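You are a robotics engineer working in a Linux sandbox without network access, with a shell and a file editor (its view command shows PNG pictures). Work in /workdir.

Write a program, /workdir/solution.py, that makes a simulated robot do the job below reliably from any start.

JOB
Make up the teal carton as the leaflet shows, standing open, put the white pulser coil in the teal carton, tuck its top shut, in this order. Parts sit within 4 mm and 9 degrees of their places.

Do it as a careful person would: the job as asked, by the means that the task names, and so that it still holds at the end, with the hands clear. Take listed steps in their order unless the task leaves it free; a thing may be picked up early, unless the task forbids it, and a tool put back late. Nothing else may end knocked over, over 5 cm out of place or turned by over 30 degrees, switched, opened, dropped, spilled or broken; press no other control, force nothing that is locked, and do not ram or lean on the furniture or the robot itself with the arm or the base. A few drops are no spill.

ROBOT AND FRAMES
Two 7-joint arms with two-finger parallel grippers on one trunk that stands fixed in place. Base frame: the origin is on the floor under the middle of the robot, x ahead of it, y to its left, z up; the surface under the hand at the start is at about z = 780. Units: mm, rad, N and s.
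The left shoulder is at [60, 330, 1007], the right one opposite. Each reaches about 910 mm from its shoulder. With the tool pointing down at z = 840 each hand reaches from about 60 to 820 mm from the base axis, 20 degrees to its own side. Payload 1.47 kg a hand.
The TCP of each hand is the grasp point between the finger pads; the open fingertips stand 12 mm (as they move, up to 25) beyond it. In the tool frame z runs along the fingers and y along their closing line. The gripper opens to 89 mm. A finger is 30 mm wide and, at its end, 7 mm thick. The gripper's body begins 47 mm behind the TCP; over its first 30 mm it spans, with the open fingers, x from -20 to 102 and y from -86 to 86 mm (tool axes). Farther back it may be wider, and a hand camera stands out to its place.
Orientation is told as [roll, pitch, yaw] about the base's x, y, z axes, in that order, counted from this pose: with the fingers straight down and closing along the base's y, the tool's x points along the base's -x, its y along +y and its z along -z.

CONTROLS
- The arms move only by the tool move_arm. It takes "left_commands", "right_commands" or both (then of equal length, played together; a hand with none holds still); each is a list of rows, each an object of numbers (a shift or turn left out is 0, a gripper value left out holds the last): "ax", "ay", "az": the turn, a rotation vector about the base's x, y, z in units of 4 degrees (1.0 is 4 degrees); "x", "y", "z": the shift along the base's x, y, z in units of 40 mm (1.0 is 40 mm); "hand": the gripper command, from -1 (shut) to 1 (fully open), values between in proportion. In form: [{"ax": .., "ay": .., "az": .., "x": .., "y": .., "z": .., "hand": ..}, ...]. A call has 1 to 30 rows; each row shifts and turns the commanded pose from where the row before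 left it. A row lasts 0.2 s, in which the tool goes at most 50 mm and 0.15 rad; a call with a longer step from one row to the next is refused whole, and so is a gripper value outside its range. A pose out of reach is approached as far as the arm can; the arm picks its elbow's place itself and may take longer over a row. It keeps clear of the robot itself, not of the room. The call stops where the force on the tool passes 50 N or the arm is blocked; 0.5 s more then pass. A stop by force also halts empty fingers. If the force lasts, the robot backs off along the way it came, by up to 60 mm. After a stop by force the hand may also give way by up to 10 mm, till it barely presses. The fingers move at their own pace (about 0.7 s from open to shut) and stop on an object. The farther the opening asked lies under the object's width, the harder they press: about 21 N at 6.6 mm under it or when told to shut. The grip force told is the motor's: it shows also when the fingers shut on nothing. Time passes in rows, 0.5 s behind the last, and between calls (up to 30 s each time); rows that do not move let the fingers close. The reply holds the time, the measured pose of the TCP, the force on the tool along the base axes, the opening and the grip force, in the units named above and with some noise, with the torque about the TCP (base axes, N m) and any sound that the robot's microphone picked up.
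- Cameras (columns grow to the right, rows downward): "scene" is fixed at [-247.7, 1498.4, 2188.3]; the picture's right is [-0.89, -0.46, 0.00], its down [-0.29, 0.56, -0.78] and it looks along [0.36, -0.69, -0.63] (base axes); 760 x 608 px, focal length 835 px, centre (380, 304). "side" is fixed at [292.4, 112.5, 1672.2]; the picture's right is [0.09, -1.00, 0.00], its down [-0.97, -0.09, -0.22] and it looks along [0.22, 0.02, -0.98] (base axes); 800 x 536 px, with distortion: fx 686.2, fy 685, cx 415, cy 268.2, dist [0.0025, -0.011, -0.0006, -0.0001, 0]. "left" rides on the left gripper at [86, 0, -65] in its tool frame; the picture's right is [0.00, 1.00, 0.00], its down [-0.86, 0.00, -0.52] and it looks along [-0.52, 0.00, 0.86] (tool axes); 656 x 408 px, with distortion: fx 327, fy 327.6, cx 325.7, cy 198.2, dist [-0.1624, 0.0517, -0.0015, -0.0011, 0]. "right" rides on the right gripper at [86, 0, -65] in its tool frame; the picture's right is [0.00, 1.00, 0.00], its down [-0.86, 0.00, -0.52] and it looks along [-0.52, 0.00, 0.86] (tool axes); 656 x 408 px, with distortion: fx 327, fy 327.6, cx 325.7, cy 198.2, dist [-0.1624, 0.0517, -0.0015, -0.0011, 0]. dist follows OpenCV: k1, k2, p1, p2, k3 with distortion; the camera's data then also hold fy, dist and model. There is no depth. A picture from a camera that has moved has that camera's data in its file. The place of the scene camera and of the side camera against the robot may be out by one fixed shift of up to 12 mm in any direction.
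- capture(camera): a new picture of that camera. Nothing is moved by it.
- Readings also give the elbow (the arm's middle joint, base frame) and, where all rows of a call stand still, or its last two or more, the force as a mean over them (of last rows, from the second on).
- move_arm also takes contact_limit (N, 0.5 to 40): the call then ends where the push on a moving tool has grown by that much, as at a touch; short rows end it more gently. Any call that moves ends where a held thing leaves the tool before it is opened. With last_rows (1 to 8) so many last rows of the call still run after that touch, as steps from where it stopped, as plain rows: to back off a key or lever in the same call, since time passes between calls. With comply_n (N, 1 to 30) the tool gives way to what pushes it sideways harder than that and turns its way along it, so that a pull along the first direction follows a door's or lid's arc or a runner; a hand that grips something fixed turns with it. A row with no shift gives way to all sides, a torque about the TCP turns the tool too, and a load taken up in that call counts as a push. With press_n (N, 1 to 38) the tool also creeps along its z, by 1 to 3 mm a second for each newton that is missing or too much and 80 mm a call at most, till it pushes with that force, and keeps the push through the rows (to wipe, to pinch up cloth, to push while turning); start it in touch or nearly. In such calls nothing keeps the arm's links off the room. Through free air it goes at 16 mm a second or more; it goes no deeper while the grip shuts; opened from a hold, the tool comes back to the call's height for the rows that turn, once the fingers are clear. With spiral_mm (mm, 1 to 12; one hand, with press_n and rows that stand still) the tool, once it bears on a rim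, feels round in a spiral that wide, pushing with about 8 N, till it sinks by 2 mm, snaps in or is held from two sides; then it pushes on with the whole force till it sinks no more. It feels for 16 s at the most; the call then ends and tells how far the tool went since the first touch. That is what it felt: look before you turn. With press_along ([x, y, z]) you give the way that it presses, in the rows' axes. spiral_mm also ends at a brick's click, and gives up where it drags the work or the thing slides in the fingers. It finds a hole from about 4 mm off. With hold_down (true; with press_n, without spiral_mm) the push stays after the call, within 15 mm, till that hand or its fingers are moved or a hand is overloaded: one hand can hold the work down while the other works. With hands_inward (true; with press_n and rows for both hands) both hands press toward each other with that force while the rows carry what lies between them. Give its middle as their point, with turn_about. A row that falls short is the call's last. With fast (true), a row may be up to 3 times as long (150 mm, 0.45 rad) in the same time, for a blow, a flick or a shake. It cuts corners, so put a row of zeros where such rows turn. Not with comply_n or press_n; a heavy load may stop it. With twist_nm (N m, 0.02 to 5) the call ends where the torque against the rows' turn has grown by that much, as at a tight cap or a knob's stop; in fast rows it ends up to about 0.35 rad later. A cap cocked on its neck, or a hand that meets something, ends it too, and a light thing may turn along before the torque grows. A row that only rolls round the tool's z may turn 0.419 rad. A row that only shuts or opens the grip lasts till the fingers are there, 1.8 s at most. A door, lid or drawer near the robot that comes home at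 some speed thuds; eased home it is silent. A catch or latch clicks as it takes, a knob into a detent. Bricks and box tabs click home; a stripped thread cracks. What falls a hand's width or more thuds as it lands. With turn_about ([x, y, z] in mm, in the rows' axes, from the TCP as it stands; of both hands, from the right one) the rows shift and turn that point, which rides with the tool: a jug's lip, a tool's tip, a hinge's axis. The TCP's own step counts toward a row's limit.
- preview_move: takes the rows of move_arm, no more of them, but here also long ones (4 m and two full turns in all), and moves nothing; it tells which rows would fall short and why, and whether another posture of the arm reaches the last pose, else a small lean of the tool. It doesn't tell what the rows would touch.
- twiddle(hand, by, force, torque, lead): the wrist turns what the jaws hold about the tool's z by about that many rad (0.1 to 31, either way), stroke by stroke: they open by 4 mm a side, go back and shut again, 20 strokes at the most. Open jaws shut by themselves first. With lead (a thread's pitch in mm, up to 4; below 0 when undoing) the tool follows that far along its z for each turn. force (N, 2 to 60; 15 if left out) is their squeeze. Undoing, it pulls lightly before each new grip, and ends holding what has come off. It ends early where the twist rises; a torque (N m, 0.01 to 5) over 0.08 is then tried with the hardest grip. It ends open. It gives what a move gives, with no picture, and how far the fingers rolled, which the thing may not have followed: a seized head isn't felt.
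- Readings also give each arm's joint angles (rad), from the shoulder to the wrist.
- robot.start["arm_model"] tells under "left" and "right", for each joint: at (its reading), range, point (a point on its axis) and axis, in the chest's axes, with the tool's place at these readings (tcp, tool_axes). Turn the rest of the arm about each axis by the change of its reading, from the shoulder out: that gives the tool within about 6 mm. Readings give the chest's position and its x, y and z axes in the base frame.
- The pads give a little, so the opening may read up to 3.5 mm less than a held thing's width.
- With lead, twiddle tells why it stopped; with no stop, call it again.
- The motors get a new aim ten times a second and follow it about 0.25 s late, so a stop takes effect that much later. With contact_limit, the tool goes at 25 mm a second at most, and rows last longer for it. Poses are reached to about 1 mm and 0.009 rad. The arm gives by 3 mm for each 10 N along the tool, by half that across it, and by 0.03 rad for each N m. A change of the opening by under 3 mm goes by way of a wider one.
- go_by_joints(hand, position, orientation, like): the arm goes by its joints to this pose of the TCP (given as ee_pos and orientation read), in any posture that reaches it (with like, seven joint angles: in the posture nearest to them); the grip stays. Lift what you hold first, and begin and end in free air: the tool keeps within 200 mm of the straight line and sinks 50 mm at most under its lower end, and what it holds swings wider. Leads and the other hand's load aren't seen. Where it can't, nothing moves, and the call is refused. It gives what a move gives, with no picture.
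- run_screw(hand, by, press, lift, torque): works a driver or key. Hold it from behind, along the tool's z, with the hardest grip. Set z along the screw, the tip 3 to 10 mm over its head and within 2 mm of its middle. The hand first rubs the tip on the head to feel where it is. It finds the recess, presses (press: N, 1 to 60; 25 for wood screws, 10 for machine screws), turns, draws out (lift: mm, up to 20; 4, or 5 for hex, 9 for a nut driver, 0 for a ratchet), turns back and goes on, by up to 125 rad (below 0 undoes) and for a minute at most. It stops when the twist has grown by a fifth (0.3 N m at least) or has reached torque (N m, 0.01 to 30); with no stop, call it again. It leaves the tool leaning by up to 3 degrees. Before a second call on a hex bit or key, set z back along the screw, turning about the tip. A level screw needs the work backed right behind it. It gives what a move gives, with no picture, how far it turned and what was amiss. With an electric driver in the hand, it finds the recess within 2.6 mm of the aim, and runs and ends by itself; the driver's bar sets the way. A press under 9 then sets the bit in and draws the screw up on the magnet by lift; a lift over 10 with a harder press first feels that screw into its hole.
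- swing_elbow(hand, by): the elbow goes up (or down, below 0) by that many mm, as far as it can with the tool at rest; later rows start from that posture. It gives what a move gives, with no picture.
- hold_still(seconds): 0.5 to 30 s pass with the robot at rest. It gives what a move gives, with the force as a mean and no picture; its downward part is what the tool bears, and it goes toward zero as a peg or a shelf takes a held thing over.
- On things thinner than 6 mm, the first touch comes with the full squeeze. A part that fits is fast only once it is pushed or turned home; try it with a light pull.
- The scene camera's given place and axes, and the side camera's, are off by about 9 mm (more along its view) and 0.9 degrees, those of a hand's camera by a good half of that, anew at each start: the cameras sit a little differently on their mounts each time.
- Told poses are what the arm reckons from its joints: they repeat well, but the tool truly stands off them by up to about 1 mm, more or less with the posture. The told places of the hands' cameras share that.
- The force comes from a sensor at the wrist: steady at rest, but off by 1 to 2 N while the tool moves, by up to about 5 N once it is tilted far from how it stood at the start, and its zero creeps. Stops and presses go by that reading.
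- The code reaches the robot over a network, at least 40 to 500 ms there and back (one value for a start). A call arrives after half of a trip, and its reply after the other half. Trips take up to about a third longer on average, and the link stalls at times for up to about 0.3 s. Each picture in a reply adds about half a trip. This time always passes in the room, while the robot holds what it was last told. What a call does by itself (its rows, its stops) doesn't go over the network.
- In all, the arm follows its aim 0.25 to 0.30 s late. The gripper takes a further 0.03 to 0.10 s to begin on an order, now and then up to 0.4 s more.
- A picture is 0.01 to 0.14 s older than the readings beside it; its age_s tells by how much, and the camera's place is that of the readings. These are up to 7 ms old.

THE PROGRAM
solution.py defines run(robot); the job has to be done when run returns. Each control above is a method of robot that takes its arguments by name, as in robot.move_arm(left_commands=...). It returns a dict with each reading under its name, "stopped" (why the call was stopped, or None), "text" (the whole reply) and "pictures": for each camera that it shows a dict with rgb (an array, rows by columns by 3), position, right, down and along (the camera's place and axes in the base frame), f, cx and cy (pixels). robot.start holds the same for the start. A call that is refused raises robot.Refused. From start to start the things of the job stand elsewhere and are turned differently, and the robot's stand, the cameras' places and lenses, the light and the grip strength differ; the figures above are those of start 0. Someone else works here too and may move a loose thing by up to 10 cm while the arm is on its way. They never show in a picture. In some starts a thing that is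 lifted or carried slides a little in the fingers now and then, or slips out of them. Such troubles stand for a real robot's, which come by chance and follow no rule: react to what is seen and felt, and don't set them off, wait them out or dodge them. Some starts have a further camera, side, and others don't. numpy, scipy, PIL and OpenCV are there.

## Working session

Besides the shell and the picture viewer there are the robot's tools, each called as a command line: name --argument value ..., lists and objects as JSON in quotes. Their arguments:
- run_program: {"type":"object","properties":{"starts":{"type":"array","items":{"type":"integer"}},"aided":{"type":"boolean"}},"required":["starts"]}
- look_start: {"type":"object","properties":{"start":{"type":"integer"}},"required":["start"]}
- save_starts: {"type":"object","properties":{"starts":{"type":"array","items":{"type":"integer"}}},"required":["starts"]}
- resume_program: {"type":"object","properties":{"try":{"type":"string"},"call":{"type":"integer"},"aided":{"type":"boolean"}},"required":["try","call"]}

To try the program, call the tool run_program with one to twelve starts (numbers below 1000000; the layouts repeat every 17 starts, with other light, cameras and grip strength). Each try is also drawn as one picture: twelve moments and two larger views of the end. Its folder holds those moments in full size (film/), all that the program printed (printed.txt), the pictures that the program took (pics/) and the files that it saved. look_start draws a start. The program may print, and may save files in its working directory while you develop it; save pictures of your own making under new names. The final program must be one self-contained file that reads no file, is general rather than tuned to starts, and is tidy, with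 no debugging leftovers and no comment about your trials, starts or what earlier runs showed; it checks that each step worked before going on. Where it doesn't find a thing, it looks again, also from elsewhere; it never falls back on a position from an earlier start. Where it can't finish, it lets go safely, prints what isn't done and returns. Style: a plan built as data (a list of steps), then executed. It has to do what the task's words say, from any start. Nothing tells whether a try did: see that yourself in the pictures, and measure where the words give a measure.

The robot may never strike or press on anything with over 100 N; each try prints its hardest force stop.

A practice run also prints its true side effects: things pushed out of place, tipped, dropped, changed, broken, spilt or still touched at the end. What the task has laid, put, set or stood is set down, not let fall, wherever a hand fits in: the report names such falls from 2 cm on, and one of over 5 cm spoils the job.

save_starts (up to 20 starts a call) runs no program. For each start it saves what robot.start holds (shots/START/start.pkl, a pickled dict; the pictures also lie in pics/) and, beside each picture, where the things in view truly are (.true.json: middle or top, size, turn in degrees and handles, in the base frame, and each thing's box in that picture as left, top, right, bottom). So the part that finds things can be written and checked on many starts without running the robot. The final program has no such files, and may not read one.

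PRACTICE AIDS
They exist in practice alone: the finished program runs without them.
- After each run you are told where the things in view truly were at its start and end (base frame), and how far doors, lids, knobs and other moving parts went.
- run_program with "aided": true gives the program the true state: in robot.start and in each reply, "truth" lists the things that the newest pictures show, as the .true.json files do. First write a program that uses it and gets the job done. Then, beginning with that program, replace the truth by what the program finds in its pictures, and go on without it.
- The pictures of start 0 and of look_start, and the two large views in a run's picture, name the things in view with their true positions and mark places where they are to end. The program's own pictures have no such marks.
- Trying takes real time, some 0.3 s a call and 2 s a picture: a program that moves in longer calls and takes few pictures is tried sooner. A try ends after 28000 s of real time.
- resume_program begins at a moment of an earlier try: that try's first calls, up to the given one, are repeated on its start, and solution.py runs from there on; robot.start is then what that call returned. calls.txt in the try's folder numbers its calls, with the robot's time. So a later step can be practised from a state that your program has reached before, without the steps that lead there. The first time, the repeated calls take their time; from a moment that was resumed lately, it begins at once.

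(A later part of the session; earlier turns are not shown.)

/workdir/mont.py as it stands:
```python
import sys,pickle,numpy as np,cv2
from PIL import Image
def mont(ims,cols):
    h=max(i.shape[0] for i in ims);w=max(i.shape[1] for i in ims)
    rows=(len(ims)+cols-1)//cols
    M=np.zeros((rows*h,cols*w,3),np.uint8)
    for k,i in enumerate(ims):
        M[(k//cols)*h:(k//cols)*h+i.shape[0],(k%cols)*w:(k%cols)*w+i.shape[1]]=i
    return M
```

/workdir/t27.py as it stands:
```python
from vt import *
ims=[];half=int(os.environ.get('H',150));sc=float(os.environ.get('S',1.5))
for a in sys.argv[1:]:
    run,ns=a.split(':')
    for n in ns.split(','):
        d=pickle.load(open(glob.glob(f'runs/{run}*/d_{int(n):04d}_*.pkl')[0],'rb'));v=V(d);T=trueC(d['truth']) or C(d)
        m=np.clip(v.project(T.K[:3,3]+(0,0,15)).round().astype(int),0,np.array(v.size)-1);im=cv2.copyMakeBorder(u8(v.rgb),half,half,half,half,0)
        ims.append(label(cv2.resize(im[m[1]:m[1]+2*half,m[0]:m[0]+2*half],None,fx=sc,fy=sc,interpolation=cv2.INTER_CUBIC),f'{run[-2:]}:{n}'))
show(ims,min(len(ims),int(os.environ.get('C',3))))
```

run_program --starts '[52,53,54,55,56,57]' --aided true

```text
start 52: the program ran to its end; ended at 178 s after 112 calls; force stops 0; side effects: none; picture: runs/095_start52/film.png
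truly, at the start (base frame, mm): white pulser coil middle [534.0, -44.0, 790.0], turned 138.0 degrees; teal carton top [547.0, 56.0, 819.0], turned -180.0 degrees; top tuck middle [503.0, 149.0, 802.0], turned to 0.0 degrees (shut 90.0, open 0.0); top lid middle [503.0, 121.0, 802.0], turned to 0.0 degrees (shut 90.0, open 0.0); carton panel middle [503.0, 76.0, 802.0], turned to 6.0 degrees (shut 0.0, open 90.0); side panel middle [503.0, 76.0, 799.0], turned to 6.0 degrees (shut 0.0, open 90.0); bottom label-side dust flap middle [502.0, 44.0, 799.0], turned to -0.0 degrees (shut 90.0, open 0.0); top far-side dust flap middle [546.0, 109.0, 800.0], turned to 0.0 degrees (shut 90.0, open 0.0); back box flap middle [565.0, -344.0, 915.0], turned to -18.0 degrees (shut 90.0, open -18.0); carton panel middle [547.0, 77.0, 800.0], turned to 6.0 degrees (shut 0.0, open 90.0); blank rest middle [528.0, 77.0, 789.0], turned -90.0 degrees; bottom far-side dust flap middle [549.0, 44.0, 799.0], turned to 0.0 degrees (shut 90.0, open 0.0); bottom lid middle [547.0, 32.0, 796.0], turned to -0.0 degrees (shut 90.0, open 0.0); left box flap middle [456.0, -430.0, 912.0], turned to -18.0 degrees (shut 90.0, open -18.0); bottom tuck middle [548.0, 5.0, 796.0], turned to -0.0 degrees (shut 90.0, open 0.0); sealed carton middle [495.0, -383.0, 850.0], turned 0.0 degrees
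truly, at the end (base frame, mm): teal carton middle [516.0, -148.0, 803.0], turned -157.0 degrees; white pulser coil middle [534.0, -44.0, 790.0], turned 138.0 degrees; teal carton top [503.0, -175.0, 803.0], turned -157.0 degrees; top far-side dust flap middle [482.0, -127.0, 825.0], turned to 0.0 degrees (shut 90.0, open 0.0); carton panel middle [496.0, -156.0, 825.0], turned to 89.7 degrees (shut 0.0, open 90.0); bottom far-side dust flap middle [509.0, -186.0, 824.0], turned to 5.7 degrees (shut 90.0, open 0.0); top lid middle [458.0, -124.0, 803.0], turned to 0.2 degrees (shut 90.0, open 0.0); carton panel middle [475.0, -165.0, 803.0], turned to 89.7 degrees (shut 0.0, open 90.0); top tuck middle [448.0, -98.0, 803.0], turned to 0.0 degrees (shut 90.0, open 0.0); bottom lid middle [546.0, -175.0, 803.0], turned to -51.0 degrees (shut 90.0, open 0.0); top label-side dust flap middle [484.0, -126.0, 782.0], turned to 7.7 degrees (shut 90.0, open 0.0); side panel middle [496.0, -157.0, 780.0], turned to 89.7 degrees (shut 0.0, open 90.0); bottom tuck middle [566.0, -188.0, 803.0], turned to 74.2 degrees (shut 90.0, open 0.0); bottom label-side dust flap middle [507.0, -187.0, 780.0], turned to 0.2 degrees (shut 90.0, open 0.0); back box flap middle [565.0, -344.0, 915.0], turned to -18.0 degrees (shut 90.0, open -18.0); left box flap middle [456.0, -430.0, 912.0], turned to -18.0 degrees (shut 90.0, open -18.0)
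truly, parts that move: top tuck turns from 90 (shut) to 0 (open) degrees: 0 at the start, 0 to 0 on the way, 0 at the end; top lid turns from 90 (shut) to 0 (open) degrees: 0 at the start, 0 to 0.2 on the way, 0.2 at the end; carton panel turns from 0 (shut) to 90 (open) degrees: 6 at the start, 6 to 6 on the way, 6 at the end; side panel turns from 0 (shut) to 90 (open) degrees: 6 at the start, 6 to 132.2 on the way, 89.7 at the end; bottom label-side dust flap turns from 90 (shut) to 0 (open) degrees: -0 at the start, -0 to 0.2 on the way, 0.2 at the end; top far-side dust flap turns from 90 (shut) to 0 (open) degrees: 0 at the start, 0 to 0 on the way, 0 at the end; back box flap turns from 90 (shut) to -18 (open) degrees: -18 at the start, -18 to -18 on the way, -18 at the end; carton panel turns from 0 (shut) to 90 (open) degrees: 6 at the start, 6 to 6 on the way, 6 at the end
1 survey: spot [ 497. -154.] 23 mount [ 0.4  2.8 -3.4] coil err [0.7 0. ]
65 creaseb: saw -87/0 true -58/74
crease the bottom tuck: the tuck is not creased
73 creaseb: saw -87/0 true -58/74
crease the bottom tuck: the tuck is not creased
81 creaseb: saw -87/0 true -58/74
crease the bottom tuck: the tuck is not creased
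89 creaseb: saw -87/0 true -58/74
crease the bottom tuck: the tuck is not creased
97 creaseb: saw -87/0 true -58/74
crease the bottom tuck: the tuck is not creased
Not done: crease the bottom tuck, fold the bottom dust flaps, tuck the bottom shut, turn the carton over, crease the top tuck, lay the top lid back, widen the opening, stand the carton, pick up the coil, put the coil in, steady the carton, fold the top dust flaps, tuck the top shut, let go
calls 112 t 178

start 53: the program ran to its end; ended at 309 s after 216 calls; force stops 0; side effects: none; picture: runs/095_start53/film.png
truly, at the start (base frame, mm): white pulser coil middle [539.0, -125.0, 790.0], turned 17.0 degrees; teal carton top [524.0, 102.0, 819.0], turned 158.0 degrees; back box flap middle [565.0, -244.0, 915.0], turned to -18.0 degrees (shut 90.0, open -18.0); left box flap middle [456.0, -330.0, 912.0], turned to -18.0 degrees (shut 90.0, open -18.0); top lid middle [508.0, 179.0, 802.0], turned to 0.0 degrees (shut 90.0, open 0.0); top tuck middle [518.0, 204.0, 802.0], turned to 0.0 degrees (shut 90.0, open 0.0); carton panel middle [491.0, 137.0, 802.0], turned to 6.0 degrees (shut 0.0, open 90.0); side panel middle [491.0, 137.0, 799.0], turned to 6.0 degrees (shut 0.0, open 90.0); bottom label-side dust flap middle [478.0, 108.0, 799.0], turned to -0.0 degrees (shut 90.0, open 0.0); sealed carton middle [495.0, -283.0, 850.0], turned 0.0 degrees; top far-side dust flap middle [543.0, 151.0, 800.0], turned to 0.0 degrees (shut 90.0, open 0.0); carton panel middle [532.0, 121.0, 800.0], turned to 6.0 degrees (shut 0.0, open 90.0); blank rest middle [514.0, 128.0, 789.0], turned -112.0 degrees; bottom far-side dust flap middle [521.0, 91.0, 799.0], turned to 0.0 degrees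 (shut 90.0, open 0.0); bottom lid middle [515.0, 80.0, 796.0], turned to -0.0 degrees (shut 90.0, open 0.0); sealed carton middle [542.0, -283.0, 850.0], turned 0.0 degrees
truly, at the end (base frame, mm): teal carton middle [506.0, 9.0, 803.0], turned -77.0 degrees; teal carton top [528.0, 14.0, 783.0], turned -77.0 degrees; blank rest middle [500.0, 147.0, 789.0], turned -121.0 degrees; top far-side dust flap middle [526.0, 24.0, 825.0], turned to 89.3 degrees (shut 90.0, open 0.0); carton panel middle [523.0, 35.0, 803.0], turned to 89.0 degrees (shut 0.0, open 90.0); top lid middle [528.0, 13.0, 826.0], turned to 90.0 degrees (shut 90.0, open 0.0); top tuck middle [509.0, 9.0, 819.0], turned to 103.8 degrees (shut 90.0, open 0.0); carton panel middle [550.0, 18.0, 803.0], turned to 89.0 degrees (shut 0.0, open 90.0); side panel middle [533.0, -8.0, 803.0], turned to 89.0 degrees (shut 0.0, open 90.0); bottom far-side dust flap middle [524.0, 24.0, 781.0], turned to 89.4 degrees (shut 90.0, open 0.0); bottom tuck middle [547.0, 18.0, 787.0], turned to 101.9 degrees (shut 90.0, open 0.0); bottom lid middle [528.0, 14.0, 780.0], turned to 90.0 degrees (shut 90.0, open 0.0); bottom label-side dust flap middle [532.0, 3.0, 781.0], turned to 89.3 degrees (shut 90.0, open 0.0); carton leaflet middle [735.0, -29.0, 913.0], turned -90.0 degrees; back box flap middle [565.0, -244.0, 915.0], turned to -18.0 degrees (shut 90.0, open -18.0); sealed carton middle [542.0, -283.0, 850.0], turned 0.0 degrees
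truly, parts that move: back box flap turns from 90 (shut) to -18 (open) degrees: -18 at the start, -18 to -18 on the way, -18 at the end; left box flap turns from 90 (shut) to -18 (open) degrees: -18 at the start, -18 to -18 on the way, -18 at the end; top lid turns from 90 (shut) to 0 (open) degrees: 0 at the start, -89.8 to 90 on the way, 90 at the end; top tuck turns from 90 (shut) to 0 (open) degrees: 0 at the start, 0 to 103.8 on the way, 103.8 at the end; carton panel turns from 0 (shut) to 90 (open) degrees: 6 at the start, 6 to 6 on the way, 6 at the end; side panel turns from 0 (shut) to 90 (open) degrees: 6 at the start, 6 to 131.5 on the way, 89 at the end; bottom label-side dust flap turns from 90 (shut) to 0 (open) degrees: -0 at the start, -0 to 91.1 on the way, 89.3 at the end; top far-side dust flap turns from 90 (shut) to 0 (open) degrees: 0 at the start, 0 to 97.9 on the way, 89.3 at the end
1 survey: spot [527.  14.] 14 mount [-0.7 -1.6  6. ] coil err [ 1. -1.]
79 tuckb: lid-28(-28) [61/60/85/84 89(89) 90(89) 98(98) 101(102) 60.3/101.9] lid90(90) > 90.0/101.9/89.3/91.1
149 pick_coil: coil err [-0.3 -0.4]
157 put_coil: in K [ -0.9 -11.5   0.3] -6.0 0 seen [-1.3 -0.4] -60/64/0/-36
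184 tuckt: lid-72(-58) [62/66/85/82 84(86) 88(86) 96(95) 105(104) 61.4/103.8] lid88(90) > 90.0/103.8/89.3/-
209 finish: lid90(90)
The coil is in the carton, and the carton is shut.
calls 216 t 309

start 54: the program ran to its end; ended at 313 s after 216 calls; force stops 0; side effects: none; picture: runs/095_start54/film.png
truly, at the start (base frame, mm): white pulser coil middle [549.0, -71.0, 790.0], turned -19.0 degrees; teal carton top [588.0, 74.0, 819.0], turned -153.0 degrees; back box flap middle [565.0, -244.0, 915.0], turned to -18.0 degrees (shut 90.0, open -18.0); left box flap middle [456.0, -330.0, 912.0], turned to -18.0 degrees (shut 90.0, open -18.0); sealed carton middle [495.0, -283.0, 850.0], turned 0.0 degrees; top tuck middle [507.0, 137.0, 802.0], turned to 0.0 degrees (shut 90.0, open 0.0); top lid middle [520.0, 113.0, 802.0], turned to 0.0 degrees (shut 90.0, open 0.0); sealed carton middle [542.0, -283.0, 850.0], turned 0.0 degrees; sealed carton middle [495.0, -330.0, 850.0], turned 0.0 degrees; carton panel middle [540.0, 73.0, 802.0], turned to 6.0 degrees (shut 0.0, open 90.0); top far-side dust flap middle [563.0, 121.0, 800.0], turned to 0.0 degrees (shut 90.0, open 0.0); sealed carton middle [588.0, -283.0, 850.0], turned 0.0 degrees; sealed carton middle [542.0, -330.0, 850.0], turned 0.0 degrees; bottom label-side dust flap middle [553.0, 43.0, 799.0], turned to -0.0 degrees (shut 90.0, open 0.0); carton panel middle [579.0, 93.0, 800.0], turned to 6.0 degrees (shut 0.0, open 90.0); blank rest middle [562.0, 84.0, 789.0], turned -63.0 degrees
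truly, at the end (base frame, mm): teal carton middle [458.0, 146.0, 803.0], turned -76.0 degrees; white pulser coil middle [480.0, 151.0, 792.0], turned -76.0 degrees; teal carton top [480.0, 152.0, 783.0], turned -76.0 degrees; top far-side dust flap middle [478.0, 163.0, 825.0], turned to 89.3 degrees (shut 90.0, open 0.0); top lid middle [480.0, 152.0, 826.0], turned to 90.0 degrees (shut 90.0, open 0.0); carton panel middle [475.0, 173.0, 803.0], turned to 90.3 degrees (shut 0.0, open 90.0); top tuck middle [460.0, 147.0, 819.0], turned to 98.0 degrees (shut 90.0, open 0.0); carton panel middle [502.0, 157.0, 803.0], turned to 90.3 degrees (shut 0.0, open 90.0); side panel middle [485.0, 130.0, 803.0], turned to 90.3 degrees (shut 0.0, open 90.0); bottom far-side dust flap middle [476.0, 162.0, 781.0], turned to 89.3 degrees (shut 90.0, open 0.0); bottom tuck middle [499.0, 156.0, 787.0], turned to 101.2 degrees (shut 90.0, open 0.0); bottom lid middle [480.0, 152.0, 780.0], turned to 90.0 degrees (shut 90.0, open 0.0); bottom label-side dust flap middle [484.0, 141.0, 781.0], turned to 89.4 degrees (shut 90.0, open 0.0); blank rest middle [562.0, 84.0, 789.0], turned -63.0 degrees; carton leaflet middle [744.0, 32.0, 913.0], turned -91.0 degrees; back box flap middle [565.0, -244.0, 915.0], turned to -18.0 degrees (shut 90.0, open -18.0)
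truly, parts that move: back box flap turns from 90 (shut) to -18 (open) degrees: -18 at the start, -18 to -18 on the way, -18 at the end; left box flap turns from 90 (shut) to -18 (open) degrees: -18 at the start, -18 to -18 on the way, -18 at the end; top tuck turns from 90 (shut) to 0 (open) degrees: 0 at the start, 0 to 98 on the way, 98 at the end; top lid turns from 90 (shut) to 0 (open) degrees: 0 at the start, -91.3 to 90 on the way, 90 at the end; carton panel turns from 0 (shut) to 90 (open) degrees: 6 at the start, 6 to 6 on the way, 6 at the end; top far-side dust flap turns from 90 (shut) to 0 (open) degrees: 0 at the start, 0 to 100 on the way, 89.3 at the end; bottom label-side dust flap turns from 90 (shut) to 0 (open) degrees: -0 at the start, -0 to 93.7 on the way, 89.4 at the end; carton panel turns from 0 (shut) to 90 (open) degrees: 6 at the start, 6 to 6 on the way, 6 at the end
1 survey: spot [479. 152.] 14 mount [ 0.4 -1.9 -9.4] coil err [ 0.3 -0.3]
41 lift_carton: refit 0.54 k0 S104 tilt0 [0,0,0,0,0,0]
79 tuckb: lid-26(-27) [68/48/86/94 90(89) 95(94) 102(101) 64.8/101.2] lid90(90) > 90.0/101.2/89.3/93.7
147 pick_coil: coil err [-1.  -0.2]
155 put_coil: in K [  0.1 -11.5  -1. ] 1.0 0 seen [ 0.5 -1.2] -62/68/0/-36
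182 tuckt: lid-72(-61) [66/69/86/90 98(96) 96(96) 96(96) 97(96) 100(98) 60.7/97.9] lid90(90) > 90.0/98.0/89.3/-
209 finish: lid90(90)
The coil is in the carton, and the carton is shut.
calls 216 t 313

start 55: the program ran to its end; ended at 335 s after 218 calls; force stops 0; side effects: none; picture: runs/095_start55/film.png
truly, at the start (base frame, mm): white pulser coil middle [533.0, 124.0, 790.0], turned 102.0 degrees; teal carton top [558.0, 196.0, 819.0], turned 175.0 degrees; back box flap middle [565.0, -144.0, 915.0], turned to -18.0 degrees (shut 90.0, open -18.0); left box flap middle [456.0, -230.0, 912.0], turned to -18.0 degrees (shut 90.0, open -18.0); sealed carton middle [495.0, -183.0, 850.0], turned 0.0 degrees; sealed carton middle [542.0, -183.0, 850.0], turned 0.0 degrees; sealed carton middle [588.0, -183.0, 850.0], turned 0.0 degrees; sealed carton middle [635.0, -183.0, 850.0], turned 0.0 degrees; sealed carton middle [495.0, -230.0, 850.0], turned 0.0 degrees; sealed carton middle [542.0, -230.0, 850.0], turned 0.0 degrees; right box flap middle [674.0, -230.0, 912.0], turned to -18.0 degrees (shut 90.0, open -18.0); sealed carton middle [588.0, -230.0, 850.0], turned 0.0 degrees; bottom tuck middle [554.0, 145.0, 796.0], turned to -0.0 degrees (shut 90.0, open 0.0); sealed carton middle [635.0, -230.0, 850.0], turned 0.0 degrees; full outer box middle [565.0, -230.0, 830.0], turned 0.0 degrees; sealed carton middle [495.0, -276.0, 850.0], turned 0.0 degrees
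truly, at the end (base frame, mm): teal carton middle [466.0, 27.0, 803.0], turned -66.0 degrees; white pulser coil middle [487.0, 37.0, 792.0], turned -64.0 degrees; teal carton top [486.0, 36.0, 783.0], turned -66.0 degrees; top far-side dust flap middle [483.0, 47.0, 825.0], turned to 89.3 degrees (shut 90.0, open 0.0); carton panel middle [477.0, 57.0, 803.0], turned to 90.6 degrees (shut 0.0, open 90.0); top lid middle [486.0, 36.0, 826.0], turned to 90.0 degrees (shut 90.0, open 0.0); top label-side dust flap middle [490.0, 25.0, 825.0], turned to 89.5 degrees (shut 90.0, open 0.0); top tuck middle [468.0, 28.0, 819.0], turned to 102.1 degrees (shut 90.0, open 0.0); blank rest middle [542.0, 218.0, 789.0], turned -95.0 degrees; carton panel middle [507.0, 46.0, 803.0], turned to 90.6 degrees (shut 0.0, open 90.0); side panel middle [496.0, 16.0, 803.0], turned to 90.6 degrees (shut 0.0, open 90.0); bottom far-side dust flap middle [481.0, 46.0, 781.0], turned to 89.3 degrees (shut 90.0, open 0.0); bottom tuck middle [505.0, 44.0, 787.0], turned to 100.3 degrees (shut 90.0, open 0.0); bottom lid middle [486.0, 36.0, 780.0], turned to 90.0 degrees (shut 90.0, open 0.0); back box flap middle [565.0, -144.0, 915.0], turned to -18.0 degrees (shut 90.0, open -18.0); bottom label-side dust flap middle [492.0, 26.0, 781.0], turned to 89.4 degrees (shut 90.0, open 0.0)
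truly, parts that move: back box flap turns from 90 (shut) to -18 (open) degrees: -18 at the start, -18 to -18 on the way, -18 at the end; left box flap turns from 90 (shut) to -18 (open) degrees: -18 at the start, -18 to -18 on the way, -18 at the end; right box flap turns from 90 (shut) to -18 (open) degrees: -18 at the start, -18 to -18 on the way, -18 at the end; bottom tuck turns from 90 (shut) to 0 (open) degrees: -0 at the start, -0 to 100.4 on the way, 100.3 at the end; front box flap turns from 90 (shut) to -18 (open) degrees: -18 at the start, -18 to -18 on the way, -18 at the end; bottom label-side dust flap turns from 90 (shut) to 0 (open) degrees: -0 at the start, -0 to 93.2 on the way, 89.4 at the end; carton panel turns from 0 (shut) to 90 (open) degrees: 6 at the start, 6 to 6 on the way, 6 at the end; side panel turns from 0 (shut) to 90 (open) degrees: 6 at the start, 6 to 93.1 on the way, 90.6 at the end
1 survey: spot [485.  38.] 23 mount [-0.4  1.7  0.1] coil err [0.7 0.3]
79 tuckb: lid-30(-30) [62/61/85/83 93(93) 92(94) 98(98) 100(100) 59.2/100.0] lid90(90) > 90.0/100.4/89.3/93.2
149 pick_coil: coil err [0.1 1.2]
157 put_coil: in K [ -1.7 -11.5   0.2] 3.0 0 seen [-1.8  0.2] -62/66/0/-38
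184 tuckt: lid-72(-60) [63/68/86/89 86(85) 88(85) 98(97) 98(97) 102(102) 61.7/102.1] lid89(90) > 90.0/102.1/89.3/89.5
211 finish: lid89(90)
The coil is in the carton, and the carton is shut.
calls 218 t 335

start 56: the program ran to its end; ended at 350 s after 236 calls; force stops 0; side effects: none; picture: runs/095_start56/film.png
truly, at the start (base frame, mm): white pulser coil middle [491.0, 32.0, 790.0], turned 44.0 degrees; teal carton top [547.0, 83.0, 819.0], turned -178.0 degrees; back box flap middle [565.0, -294.0, 915.0], turned to -18.0 degrees (shut 90.0, open -18.0); left box flap middle [456.0, -380.0, 912.0], turned to -18.0 degrees (shut 90.0, open -18.0); top tuck middle [500.0, 175.0, 802.0], turned to 0.0 degrees (shut 90.0, open 0.0); top lid middle [501.0, 147.0, 802.0], turned to 0.0 degrees (shut 90.0, open 0.0); sealed carton middle [495.0, -333.0, 850.0], turned 0.0 degrees; carton panel middle [502.0, 103.0, 802.0], turned to 6.0 degrees (shut 0.0, open 90.0); side panel middle [502.0, 103.0, 799.0], turned to 6.0 degrees (shut 0.0, open 90.0); bottom label-side dust flap middle [502.0, 70.0, 799.0], turned to -0.0 degrees (shut 90.0, open 0.0); top far-side dust flap middle [544.0, 136.0, 800.0], turned to 0.0 degrees (shut 90.0, open 0.0); sealed carton middle [542.0, -333.0, 850.0], turned 0.0 degrees; carton panel middle [546.0, 104.0, 800.0], turned to 6.0 degrees (shut 0.0, open 90.0); blank rest middle [527.0, 103.0, 789.0], turned -88.0 degrees; sealed carton middle [495.0, -380.0, 850.0], turned 0.0 degrees; bottom tuck middle [548.0, 32.0, 796.0], turned to -0.0 degrees (shut 90.0, open 0.0)
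truly, at the end (base frame, mm): teal carton middle [525.0, -92.0, 803.0], turned -101.0 degrees; white pulser coil middle [549.0, -98.0, 792.0], turned -103.0 degrees; teal carton top [547.0, -96.0, 783.0], turned -101.0 degrees; blank rest middle [527.0, 103.0, 789.0], turned -89.0 degrees; top far-side dust flap middle [551.0, -84.0, 825.0], turned to 89.3 degrees (shut 90.0, open 0.0); carton panel middle [552.0, -73.0, 803.0], turned to 92.0 degrees (shut 0.0, open 90.0); top lid middle [548.0, -94.0, 826.0], turned to 90.0 degrees (shut 90.0, open 0.0); top label-side dust flap middle [544.0, -106.0, 825.0], turned to 91.1 degrees (shut 90.0, open 0.0); top tuck middle [528.0, -91.0, 819.0], turned to 99.2 degrees (shut 90.0, open 0.0); carton leaflet middle [742.0, -26.0, 913.0], turned -88.0 degrees; carton panel middle [570.0, -98.0, 803.0], turned to 92.0 degrees (shut 0.0, open 90.0); bottom far-side dust flap middle [549.0, -84.0, 781.0], turned to 89.3 degrees (shut 90.0, open 0.0); side panel middle [543.0, -117.0, 803.0], turned to 92.0 degrees (shut 0.0, open 90.0); bottom tuck middle [567.0, -100.0, 787.0], turned to 101.6 degrees (shut 90.0, open 0.0); bottom lid middle [548.0, -96.0, 780.0], turned to 90.0 degrees (shut 90.0, open 0.0); bottom label-side dust flap middle [546.0, -106.0, 781.0], turned to 89.4 degrees (shut 90.0, open 0.0)
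truly, parts that move: back box flap turns from 90 (shut) to -18 (open) degrees: -18 at the start, -18 to -18 on the way, -18 at the end; left box flap turns from 90 (shut) to -18 (open) degrees: -18 at the start, -18 to -18 on the way, -18 at the end; top tuck turns from 90 (shut) to 0 (open) degrees: 0 at the start, 0 to 99.2 on the way, 99.2 at the end; top lid turns from 90 (shut) to 0 (open) degrees: 0 at the start, -89.7 to 90 on the way, 90 at the end; carton panel turns from 0 (shut) to 90 (open) degrees: 6 at the start, 6 to 6 on the way, 6 at the end; side panel turns from 0 (shut) to 90 (open) degrees: 6 at the start, 6 to 132.3 on the way, 92 at the end; bottom label-side dust flap turns from 90 (shut) to 0 (open) degrees: -0 at the start, -0 to 93.2 on the way, 89.4 at the end; top far-side dust flap turns from 90 (shut) to 0 (open) degrees: 0 at the start, 0 to 100 on the way, 89.3 at the end
1 survey: spot [551. -94.] -8 mount [ 3.9 -1.1 -4.1] coil err [-0.7 -0.7]
41 lift_carton: refit 0.74 k3 S69 tilt-0 [0,0,0,0,0,0]
90 tuckb: lid-28(-28) [68/61/86/93 q0.52 [ 0  2  1 -2  0  1] 85(83) 94(92) 97(96) 98(98) 98(98) 101(102) 67.3/101.8] lid90(90) > 90.0/101.8/89.3/93.2
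140 lay_back: saw -26/50 true -26/53
164 pick_coil: coil err [-0.9 -0.9]
172 put_coil: <stopped in row 10 (right hand): the force on the tool change>
put the coil in: the coil does not go into the carton
179 put_coil: in K [ -1.4 -11.5  -2.3] 0.0 0 seen [-0.1 -2.2] -60/53/15/-36
206 tuckt: lid-72(-59) [64/56/86/87 88(86) 94(91) 101(99) 63.8/99.2] lid90(90) > 90.0/99.2/89.3/91.1
229 finish: lid90(90)
The coil is in the carton, and the carton is shut.
calls 236 t 350

start 57: the program ran to its end; ended at 388 s after 212 calls; force stops 0; side effects: none; picture: runs/095_start57/film.png
truly, at the start (base frame, mm): white pulser coil middle [583.0, 18.0, 790.0], turned 40.0 degrees; teal carton top [516.0, 143.0, 819.0], turned 150.0 degrees; back box flap middle [565.0, -194.0, 915.0], turned to -18.0 degrees (shut 90.0, open -18.0); left box flap middle [456.0, -280.0, 912.0], turned to -18.0 degrees (shut 90.0, open -18.0); sealed carton middle [495.0, -233.0, 850.0], turned 0.0 degrees; top tuck middle [524.0, 245.0, 802.0], turned to 0.0 degrees (shut 90.0, open 0.0); sealed carton middle [542.0, -233.0, 850.0], turned 0.0 degrees; top lid middle [510.0, 221.0, 802.0], turned to 0.0 degrees (shut 90.0, open 0.0); sealed carton middle [495.0, -280.0, 850.0], turned 0.0 degrees; carton panel middle [488.0, 183.0, 802.0], turned to 6.0 degrees (shut 0.0, open 90.0); top far-side dust flap middle [541.0, 189.0, 800.0], turned to 0.0 degrees (shut 90.0, open 0.0); sealed carton middle [588.0, -233.0, 850.0], turned 0.0 degrees; side panel middle [488.0, 183.0, 799.0], turned to 6.0 degrees (shut 0.0, open 90.0); sealed carton middle [542.0, -280.0, 850.0], turned 0.0 degrees; carton panel middle [526.0, 161.0, 800.0], turned to 6.0 degrees (shut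 0.0, open 90.0); bottom label-side dust flap middle [471.0, 155.0, 799.0], turned to -0.0 degrees (shut 90.0, open 0.0)
truly, at the end (base frame, mm): teal carton middle [454.0, -18.0, 803.0], turned -68.0 degrees; white pulser coil middle [476.0, -11.0, 792.0], turned -65.0 degrees; teal carton top [475.0, -10.0, 783.0], turned -68.0 degrees; blank rest middle [510.0, 170.0, 789.0], turned -120.0 degrees; top far-side dust flap middle [472.0, 1.0, 825.0], turned to 89.3 degrees (shut 90.0, open 0.0); carton panel middle [466.0, 11.0, 803.0], turned to 90.2 degrees (shut 0.0, open 90.0); top lid middle [475.0, -9.0, 826.0], turned to 90.0 degrees (shut 90.0, open 0.0); top tuck middle [456.0, -17.0, 819.0], turned to 99.3 degrees (shut 90.0, open 0.0); carton panel middle [495.0, -1.0, 803.0], turned to 90.2 degrees (shut 0.0, open 90.0); side panel middle [483.0, -30.0, 803.0], turned to 90.2 degrees (shut 0.0, open 90.0); bottom far-side dust flap middle [469.0, 0.0, 781.0], turned to 89.3 degrees (shut 90.0, open 0.0); bottom tuck middle [493.0, -2.0, 787.0], turned to 101.4 degrees (shut 90.0, open 0.0); bottom lid middle [475.0, -10.0, 780.0], turned to 90.0 degrees (shut 90.0, open 0.0); bottom label-side dust flap middle [480.0, -19.0, 781.0], turned to 89.4 degrees (shut 90.0, open 0.0); back box flap middle [565.0, -194.0, 915.0], turned to -18.0 degrees (shut 90.0, open -18.0); sealed carton middle [495.0, -233.0, 850.0], turned 0.0 degrees
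truly, parts that move: back box flap turns from 90 (shut) to -18 (open) degrees: -18 at the start, -18 to -18 on the way, -18 at the end; left box flap turns from 90 (shut) to -18 (open) degrees: -18 at the start, -18 to -18 on the way, -18 at the end; top tuck turns from 90 (shut) to 0 (open) degrees: 0 at the start, 0 to 99.3 on the way, 99.3 at the end; top lid turns from 90 (shut) to 0 (open) degrees: 0 at the start, -95 to 90 on the way, 90 at the end; carton panel turns from 0 (shut) to 90 (open) degrees: 6 at the start, 6 to 6 on the way, 6 at the end; top far-side dust flap turns from 90 (shut) to 0 (open) degrees: 0 at the start, 0 to 99.2 on the way, 89.3 at the end; side panel turns from 0 (shut) to 90 (open) degrees: 6 at the start, 6 to 131.2 on the way, 90.2 at the end; carton panel turns from 0 (shut) to 90 (open) degrees: 6 at the start, 6 to 6 on the way, 6 at the end
1 survey: spot [473. -10.] 23 mount [ 1.8  1.6 -2.7] coil err [-0.3  0. ]
79 tuckb: lid-29(-29) [62/61/85/86 80(81) 86(84) 102(101) 59.8/101.4] lid90(90) > 90.0/101.4/89.3/91.1
147 pick_coil: coil err [-0.1 -1.2]
155 put_coil: in K [ -1.  -11.5  -2. ] 3.0 0 seen [-1.2 -2.7] -65/67/0/-34
182 tuckt: lid-72(-64) [66/71/86/91 90(90) 94(92) 100(99) 59.6/99.3] lid89(90) > 90.0/99.3/89.3/-
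205 finish: lid89(90)
The coil is in the carton, and the carton is shut.
calls 212 t 388
```

```bash
cd /workdir && cat src/c_see.py | sed -n 1,330p
```

```text
# ---------------------------------------------------------------- pictures

class View:
    """A hand camera's picture, freed of distortion and colour cast, with the camera's place."""

    def __init__(self, picture, mount):
        self.mount = mount             # shared by all views of one camera
        axes = np.column_stack([picture[name] for name in ("right", "down", "along")])
        self.told = pose(Rotation.from_matrix(axes).as_matrix(), picture["position"])
        lens = np.array([[picture["f"], 0, picture["cx"]],
                         [0, picture.get("fy", picture["f"]), picture["cy"]], [0, 0, 1]])
        raw = np.asarray(picture["rgb"], np.float32)
        pale = raw[(raw.min(2) > np.maximum(0.6 * raw.max(2), 60)) & (raw.max(2) < 250)]
        if len(pale) > 1000:
            raw = raw / np.median(pale / pale.mean(1, keepdims=True), 0)
        border = 40
        self.lens = lens + np.outer((border, border, 0), Z)
        self.size = (raw.shape[1] + 2 * border, raw.shape[0] + 2 * border)
        maps = cv2.initUndistortRectifyMap(lens, np.array(picture.get("dist", [0.0] * 5), float),
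                                           None, self.lens, self.size, cv2.CV_32FC1)
        self.rgb = cv2.remap(raw, *maps, cv2.INTER_LINEAR, borderMode=cv2.BORDER_REPLICATE)
        self.valid = cv2.remap(np.ones(raw.shape[:2], np.float32), *maps, cv2.INTER_NEAREST)
        self.blue = cv2.GaussianBlur(self.rgb[..., 2] - self.rgb[..., 0], (0, 0), 0.8)
        self.tint = self.blue / (cv2.GaussianBlur(self.rgb.max(2), (0, 0), 0.8) + 25)
        self.ink = np.clip((self.tint - 0.1) / 0.2, 0, 1) * self.valid

    @property
    def camera(self):
        return self.told @ nudge(self.mount)

    def project(self, points):
        rays = apply(inv(self.camera), points) @ self.lens.T
        return rays[..., :2] / np.maximum(rays[..., 2:], 1)

    def on_level(self, pixel, height):
        """The point at that height which a pixel shows."""
        ray = self.camera[:3, :3] @ np.linalg.solve(self.lens, np.r_[pixel, 1])
        return self.camera[:3, 3] + ray * (height - self.camera[2, 3]) / min(ray[2], -1e-3)

    def flatten(self, image, F, reach, scale):
        """The image as seen square on the plane z = 0 of the frame F, scale pixels to the mm."""
        steps = np.arange(-round(reach * scale), round(reach * scale) + 1) / scale
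        x, y = np.meshgrid(steps, steps)
        return sample(image, self.project(apply(F, np.dstack([x, y, 0 * x]))))


def disc(radius):
    return cv2.getStructuringElement(cv2.MORPH_ELLIPSE, (2 * radius + 1, 2 * radius + 1))


def sample(image, pixels):
    grid = np.float32(pixels).reshape(len(pixels), -1, 2)
    return cv2.remap(image, grid, None, cv2.INTER_LINEAR).reshape(pixels.shape[:-1] + image.shape[2:])


def finger_miss(views, T, gap):
    """How much longer than they are the fingers look, with the TCP at T in the last view."""
    misses = []
    for side in (-1, 1):
        tip = inv(views[-1].told) @ T @ pose(frame(X, Y), (15, side * (gap / 2 + 4), finger_length(gap) - BEVEL))
        shade = sum(view.flatten(np.log(view.rgb.mean(2) + 15), view.told @ tip, 5, 6)[:, 21:40].mean(1)
                    for view in views)
        misses.append(np.argmax(shade[6:] - shade[:-6]) / 6 - 4.5)
    return np.mean(misses)


# ---------------------------------------------------------------- the carton in pictures

@dataclass(frozen=True)
class Carton:
    """Where the carton is and how it is folded; an end is the angles of lid, tuck and dust flaps."""
    K: np.ndarray
    corner: float = 90
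    top: tuple = (0, 0, 0)
    bottom: tuple = (0, 0, 0)

    def changed(self, by):
        """The carton shifted (3 values), turned (3), sheared (1), with top and bottom folded (2 each)."""
        return Carton(self.K @ nudge(by), self.corner + by[6],
                      tuple(self.top + np.r_[by[7:9], 0]), tuple(self.bottom + np.r_[by[9:11], 0]))

    def panels(self):
        """Corners of all panels, anticlockwise from outside, and the ink on each."""
        corners, inks = [], []

        def add(F, outline, ink):
            corners.append(apply(F, [(x, y, CARD) for x, y in outline]))
            inks.append(ink)

        def strip(start, end, root, tip):
            return [(root[0], start), (root[1], start), (tip[1], end), (tip[0], end)]

        slant = rot(Y, self.corner) @ Z
        front = pose(frame(X, -Z), HALF * slant)
        side = pose(frame(np.cross(slant, Y), slant), HALF * Z)
        half_turn, upside_down, full = pose(rot(Y, 180)), pose(rot(Z, 180)), (-HALF, HALF)
        back, label = half_turn @ front, half_turn @ side
        add(front, strip(-HALF, HALF, full, full), TEAL)
        add(back, strip(-HALF, HALF, full, full), TEAL)
        add(side, strip(-21.4, 21.4, full, full), TEAL)
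        for quarter, (end, width) in enumerate(2 * ((21.4, HALF), (HALF, 21.4))):
            add(label @ pose(rot(Z, 90 * quarter)), strip(16.8, end, (-16.8, 16.8), (-width, width)), TEAL)
        add(label, strip(-16.8, 16.8, (-16.8, 16.8), (-16.8, 16.8)), PLAIN)
        for wall, turn, (lid, tuck, flap) in ((back, BASE, self.top), (front, upside_down, self.bottom)):
            F = wall @ turn @ pose(rot(X, -lid), (0, 22.5, 0))
            root, tip, ink = (8.9, 15.7, TEAL) if wall is back else (HALF, HALF, NAVY)
            add(F, strip(0, LID, (-HALF, root), (-HALF, tip)), ink)
            add(F, strip(0, LID, (root, HALF), (tip, HALF)), PLAIN)
            add(F @ pose(rot(X, -tuck), (0, LID, 0)), strip(0, TUCK, (-20.8, 20.8), (-19, 19)), ink)
            for root in (side, label):
                F = root @ turn @ pose(rot(X, -flap), (0, 21.6, 0))
                add(F, strip(0, FLAP, (-21, 21), (-18, 18)), PLAIN)
        return apply(self.K, corners), np.array(inks)

    def resting(self):
        """The ways that it can come to rest on a side or on its bottom, as its poses over a floor at z = 0."""
        hull = ConvexHull(replace(self, K=BASE).panels()[0].reshape(-1, 3), qhull_options="QJ").equations
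        slant = rot(Y, self.corner) @ Z
        for way in (slant, -slant, Z, -Z, -Y):
            for _ in range(4):
                plane = hull[np.argmax(hull[:, :3] @ way / -hull[:, 3])]
                way = plane[:3]
            yield pose(down(0) @ frame(way, X + 0.1 * Y).T, -plane[3] * Z)

    @property
    def edges(self):
        """The middles of the two edges at which it folds flat."""
        diagonal = HALF * (rot(Y, self.corner) @ Z + Z)
        return apply(self.K, [-diagonal, diagonal])

    @property
    def flat(self):
        return self.corner < 13

    @property
    def upright(self):
        return self.K[2, 1] > 0.9

    @property
    def quarter(self):
        """By how many quarter turns a lying carton is rolled from lying on its label."""
        side = self.K[2, :3] @ rot(Y, self.corner - 90) @ Z
        return int(np.argmax([side, self.K[2, 0], -side, -self.K[2, 0]]))


def paint(shape, pixels, depth, values):
    """An image of panels, the nearer over the farther, each with its value on its outside."""
    along = np.roll(pixels, -1, 1) - pixels
    outside = (pixels[..., 0] * along[..., 1] - pixels[..., 1] * along[..., 0]).sum(1) < 0
    image, pixels = np.zeros(shape, np.float32), np.int32(pixels.clip(-4e3, 4e3) * 16)
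    for i in np.argsort(-depth):
        cv2.fillConvexPoly(image, pixels[i], float(values[i] * outside[i]), shift=4)
    return image


class Outline:
    """Points along the border of the print, as far as one view shows it."""

    def __init__(self, view, carton):
        self.view = view
        corners, inks = carton.panels()
        pixels = view.project(corners)
        depth = np.linalg.norm(corners.mean(1) - view.camera[:3, 3], axis=1)
        owner = paint(view.size[::-1], pixels, depth, (inks != PLAIN) * np.arange(1, len(inks) + 1))
        along = np.roll(pixels, -1, 1) - pixels
        lengths = np.linalg.norm(np.roll(corners, -1, 1) - corners, axis=2)
        spots = np.array([(i, j, t) for i in range(len(corners)) for j in range(4)
                          for t in np.arange(3.5, lengths[i, j] - 3, 2) / lengths[i, j]])
        self.panel, self.edge, self.part = spots[:, 0].astype(int), spots[:, 1].astype(int), spots[:, 2:]
        way = along[self.panel, self.edge]
        self.normal = way[:, ::-1] * (-1, 1) / (np.linalg.norm(way, axis=1, keepdims=True) + 1e-9)
        probes = self.across(self.pixels(corners), np.array([-1.2, 2.0, 4.0]))
        owners = sample(owner, probes.round())
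        keep = (owners[:, 0] == self.panel + 1) & (owners[:, 1:].max(1) == 0)
        keep &= sample(view.valid, probes).min(1) > 0.99
        for name in ("panel", "edge", "part", "normal"):
            setattr(self, name, getattr(self, name)[keep])

    def points(self, corners):
        start, end = corners[self.panel, self.edge], corners[self.panel, (self.edge + 1) % 4]
        return start + (end - start) * self.part

    def pixels(self, corners):
        return self.view.project(self.points(corners))

    def across(self, pixels, steps):
        return pixels[..., None, :] + self.normal[:, None] * steps[:, None]

    def contrast(self, pixels, width):
        """How much more ink lies just inside these places than just outside, from -1 to 1."""
        inside, outside = (sample(self.view.ink, pixels + self.normal * way) for way in (-width, width))
        return (inside - outside).mean(-1)

    def seek(self, corners, reach):
        """Where the print ends, searched that many pixels across the border; and whether it does."""
        pixels = self.pixels(corners)
        steps = np.arange(-reach - 2, reach + 2.1, 0.5)
        probes = self.across(pixels, steps)
        blue, tint = sample(self.view.blue, probes), sample(self.view.tint, probes)
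        red = sample(self.view.rgb[..., 0], probes)
        fall = blue[:, :-4] - blue[:, 4:]
        fall += np.minimum(0.5 * abs(red[:, :-4] - red[:, 4:]), 2 * np.maximum(fall, 0))
        rows = np.arange(len(pixels))
        best = 2 + np.argmax(fall[:, 2:-2] * (1 - 0.5 * (steps[4:-4] / reach) ** 2), 1)
        before, peak, after = (fall[rows, best + k] for k in (-2, 0, 2))
        offset = steps[best + 2] + 0.5 * (after - before) / np.maximum(2 * peak - before - after, 1e-3)
        found = (peak >= np.maximum(before, after)) & (peak > 4)
        found &= tint[rows, best - 2] - tint[rows, np.minimum(best + 6, len(steps) - 1)] > 0.08
        return pixels + self.normal * (offset * found)[:, None], found


def fit(views, carton, doubt, calibrate=None, reach=16):
    """Bring the carton's model onto the pictures. doubt tells how far each value of
    Carton.changed may be off; calibrate is a camera's mount that is to be solved as well.
    Returns the carton and the share of its border that the pictures confirm."""
    doubt = np.r_[doubt, np.zeros(11 - len(doubt)), MOUNT_DOUBT if calibrate is not None else []]
    free = np.flatnonzero(doubt)
    values = np.r_[np.zeros(11), calibrate if calibrate is not None else []]

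    def model(trial):
        if calibrate is not None:
            calibrate[:] = trial[11:]
        return carton.changed(trial)

    def misses(trial):
        corners = model(trial).panels()[0]
        return np.concatenate([((o.pixels(corners) - aim) * o.normal).sum(1)
                               for o, (aim, _) in zip(outlines, targets)])

    for reach in np.geomspace(reach, 2, 10).round():
        outlines = [o for o in (Outline(view, model(values)) for view in views) if len(o.panel)]
        if not outlines:
            return carton, 0.0
        corners = model(values).panels()[0]
        targets = [o.seek(corners, reach) for o in outlines]
        found = np.concatenate([ok for _, ok in targets])
        miss = misses(values)
        slopes = np.column_stack([(misses(values + 0.1 * np.eye(len(values))[i]) - miss) / 0.1 for i in free])
        step = np.zeros(len(free))
        for _ in range(5):
            weight = found / (1 + ((miss + slopes @ step) / (reach / 3)) ** 2) / 4
            prior = doubt[free] ** -2.0
            step = -np.linalg.solve(slopes.T * weight @ slopes + np.diag(prior),
                                    slopes.T * weight @ miss + prior * values[free])
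        values[free] += step
    return model(values), float(np.mean(found & (abs(miss + slopes @ step) < 1.5)))


def search(view, cartons, reach, step):
    """Slide each of these cartons over the table; returns the score and the carton that match best."""
    steps = np.arange(-reach, reach + 1e-6, step)
    moves = np.array([(x, y, 0) for x in steps for y in steps])
    best = (0.0, cartons[0])
    for carton in cartons:
        outline = Outline(view, carton)
        if len(outline.panel) < 20:
            continue
        points = outline.points(carton.panels()[0])
        width = step * view.lens[0, 0] / np.linalg.norm(points.mean(0) - view.camera[:3, 3])
        scores = outline.contrast(view.project(points + moves[:, None]), max(width, 2))
        if scores.max() > best[0]:
            best = (scores.max(), replace(carton, K=shift(carton.K, moves[scores.argmax()])))
    return best


def refit(views, carton):
    """Fit a lying carton that may have slid, turned, sheared or rolled onto its next face;
    returns it, and its likeness to the pictures."""
    shut, fits = carton.bottom[0] > 80, []
    corners = {max(carton.corner + shear, 6) for shear in (0, -20, -40, -65, 20)}
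    for corner, rolled in [(carton.corner, False)] if shut else product(corners, (False, True)):
        shear = corner - carton.corner
        roll = -rolled * corner if carton.quarter % 2 else rolled * corner - shear
        rise = HALF * (np.sin(np.radians(corner)) - np.sin(np.radians(carton.corner)))
        K = shift(carton.K @ pose(rot(Y, roll)), rise * Z)
        guesses = [replace(carton, K=about(K[:3, 3], Z, turn) @ K, corner=corner) for turn in (-16, -8, 0, 8, 16)]
        doubt = (5, 5, 3, 2, 10, 5, 12 * (not shut), 6, 0, 6)
        fits.append(fit(views, search(views[0], guesses, 30, 3)[1], doubt))
    merits = [likeness(views, found) + share / 2 - abs(found.corner - carton.corner) / 1000 for found, share in fits]
    found, share = fits[np.argmax(merits)]
    return found, (share > 0.45) * likeness(views, found)


def likeness(views, carton):
    return np.mean([Imprint(view, carton.K[:3, 3]).likeness(*carton.panels()) for view in views])


class Imprint:
    """The teal and the navy ink that a view shows round a place, on a coarse grid."""
    REACH, SCALE, SLACK = 90, 0.5, 16

    def __init__(self, view, place):
        self.eye = view.camera[:3, 3]
        self.F = pose(frame(place - self.eye, view.camera[:3, 0]), place)
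        red, green, blue = cv2.GaussianBlur(view.rgb, (0, 0), 1.5).transpose(2, 0, 1)
        navy = np.clip(2.5 * (blue - green) / (abs(blue - red) + 5) - 0.8, 0, 1)
        ink = np.maximum(view.ink, np.clip((view.tint - 0.04) / 0.06, 0, 1) * np.clip((125 - blue) / 25, 0, 1))
        ink = cv2.morphologyEx(ink * view.valid, cv2.MORPH_CLOSE, disc(3))
        self.seen, ink, navy = (view.flatten(image, self.F, self.REACH, self.SCALE) for image in (view.valid, ink, navy))
        labels = cv2.connectedComponents(np.uint8(ink > 0.2))[1]
        self.ink = ink * np.isin(labels, labels[30:-30, 30:-30]) * (labels > 0)
        self.navy = self.ink * navy

    def draw(self, corners, inks):
        rays = (corners - self.eye) @ self.F[:3, :3]
        cells = rays[..., :2] / rays[..., 2:] * np.linalg.norm(self.F[:3, 3] - self.eye) + self.REACH
        return paint(self.seen.shape, cells * self.SCALE, (rays.mean(1) ** 2).sum(1), inks) * (self.seen > 0.5)

    def offset(self, corners, inks):
        """How far the print seen lies off that of these panels, across the line of sight."""
        padded = np.pad(np.float32(self.ink), self.SLACK)
        overlap = cv2.matchTemplate(padded, np.float32(self.draw(corners, inks) > 0), cv2.TM_CCORR)
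        return (np.array(cv2.minMaxLoc(overlap)[3]) - self.SLACK) / self.SCALE

    def likeness(self, corners, inks):
        """How well the print on these panels covers what is seen, from 0 to 1."""
        drawn = self.draw(corners, inks)
        both = (self.ink - self.navy / 2)[drawn == TEAL].sum() + (self.ink + self.navy)[drawn == NAVY].sum() / 2
        return both / (self.ink.sum() + np.count_nonzero(drawn) - both + 1)


def locate(views, carton, place):
    """Find how the carton has come to rest near a place; returns it, and its likeness to the pictures."""
    imprints, guesses, shut = [Imprint(view, place) for view in views], [], carton.bottom[0] > 80
    triangulate = np.linalg.pinv(np.concatenate([imprint.F[:3, :2].T for imprint in imprints]))
    for corner in (90,) if shut else (6, 28, 62, 90, 118):
        shape = replace(carton, K=BASE, corner=corner)
        corners, inks = shape.panels()
```

```bash
cd /workdir && cat vt.py; ls runs/095_start52/d_* | head -30 | xargs -n1 basename | tr '\n' ' '; H=150 S=1.4 python3 t27.py 095_start52:73 095_start53:73 095_start54:73
```

```text
# offline vision helpers
import json,glob,os,sys,time
from mont import *
for f in ('a_geom','b_arm','c_see','d_job'):exec(compile(open(f'/workdir/src/{f}.py').read(),f,'exec'))
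np.set_printoptions(precision=1,suppress=True,linewidth=150)
src=open('/workdir/x_job.py').read();exec(src[src.index('SHORT='):src.index('def holder_grip')])
def shot(n,cam):
    d=pickle.load(open(f'shots/{n}/start.pkl','rb'));tr=[]
    for c in ('left','right','scene'):tr+=json.load(open(f'shots/{n}/pics/000_{c}.true.json'))['things']
    return View(d['pictures'][cam],np.zeros(6)),tr
def saved(run,tag):
    o=[]
    for f in sorted(glob.glob(f'runs/{run}*/d_*_{tag}.pkl')):
        d=pickle.load(open(f,'rb'));d['name']=f[5:].replace('/d_',' ').replace('_start',':')[:-4];o.append(d)
    return o
def trueW(tr):
    g=parts(tr)['G'];R=rot(Z,g['yaw']+180);p=np.array(g['top'])+R@[-22,20.55,0];p[2]=TABLE;return pose(R,p)
def u8(im): 
    im=np.clip(im,0,255).astype(np.uint8);return np.ascontiguousarray(np.dstack([im]*3) if im.ndim==2 else im)
def label(im,t): cv2.putText(im,str(t),(2,12),0,.45,(255,255,0),1);return im
def show(ims,cols): Image.fromarray(mont(ims,cols)).save('v/a.png')
def draw(v,c,half=110,sc=2):
    o=Outline(v,c);cs=c.panels()[0];px=o.pixels(cs);aim,ok=o.seek(cs,3) if len(px) else (px,[])
    m=v.project(c.K[:3,3]).round().astype(int);im=cv2.copyMakeBorder(u8(v.rgb),half,half,half,half,0);m=np.clip(m,0,np.array(v.size)-1)
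    im=cv2.resize(im[m[1]:m[1]+2*half,m[0]:m[0]+2*half],None,fx=sc,fy=sc,interpolation=cv2.INTER_CUBIC)
    f=lambda p:tuple(int(round(x)) for x in ((p-m+half+.5)*sc-.5))
    for p,a,k in zip(px,aim,ok):cv2.circle(im,f(p),1,(255,0,0) if not k else (255,255,0),-1)
    return im
def err(K,T): D=inv(T)@K;return np.r_[D[:3,3],np.degrees(rotvec(D[:3,:3]))]
def trueC(tr):
    p=parts(tr);K=true_pose(p);g=lambda k:p[k]['now'] if k in p else 0
    return None if K is None else Carton(K,p['S']['now'] if 'S' in p else 90,(g('TL'),g('TT'),(g('TD1')+g('TD2'))/2),(g('BL'),g('BT'),(g('BD1')+g('BD2'))/2))
def V(d): return View(d['pic'],d['mount'].copy())
def C(d): return Carton(**d['carton'])
d_0004_survey.pkl d_0006_survey.pkl d_0008_survey.pkl d_0013_survey.pkl d_0015_survey.pkl d_0017_survey.pkl d_0022_sight_blank.pkl d_0024_sight_blank.pkl d_0026_sight_blank.pkl d_0028_sight_blank.pkl d_0030_open_blank.pkl d_0032_open_blank.pkl d_0043_lift_carton.pkl d_0045_lift_carton.pkl d_0052_square.pkl d_0054_square.pkl d_0063_square.pkl d_0065_square.pkl d_0073_creaseb.pkl d_0081_creaseb.pkl d_0089_creaseb.pkl d_0097_creaseb.pkl d_0105_creaseb.pkl 
```

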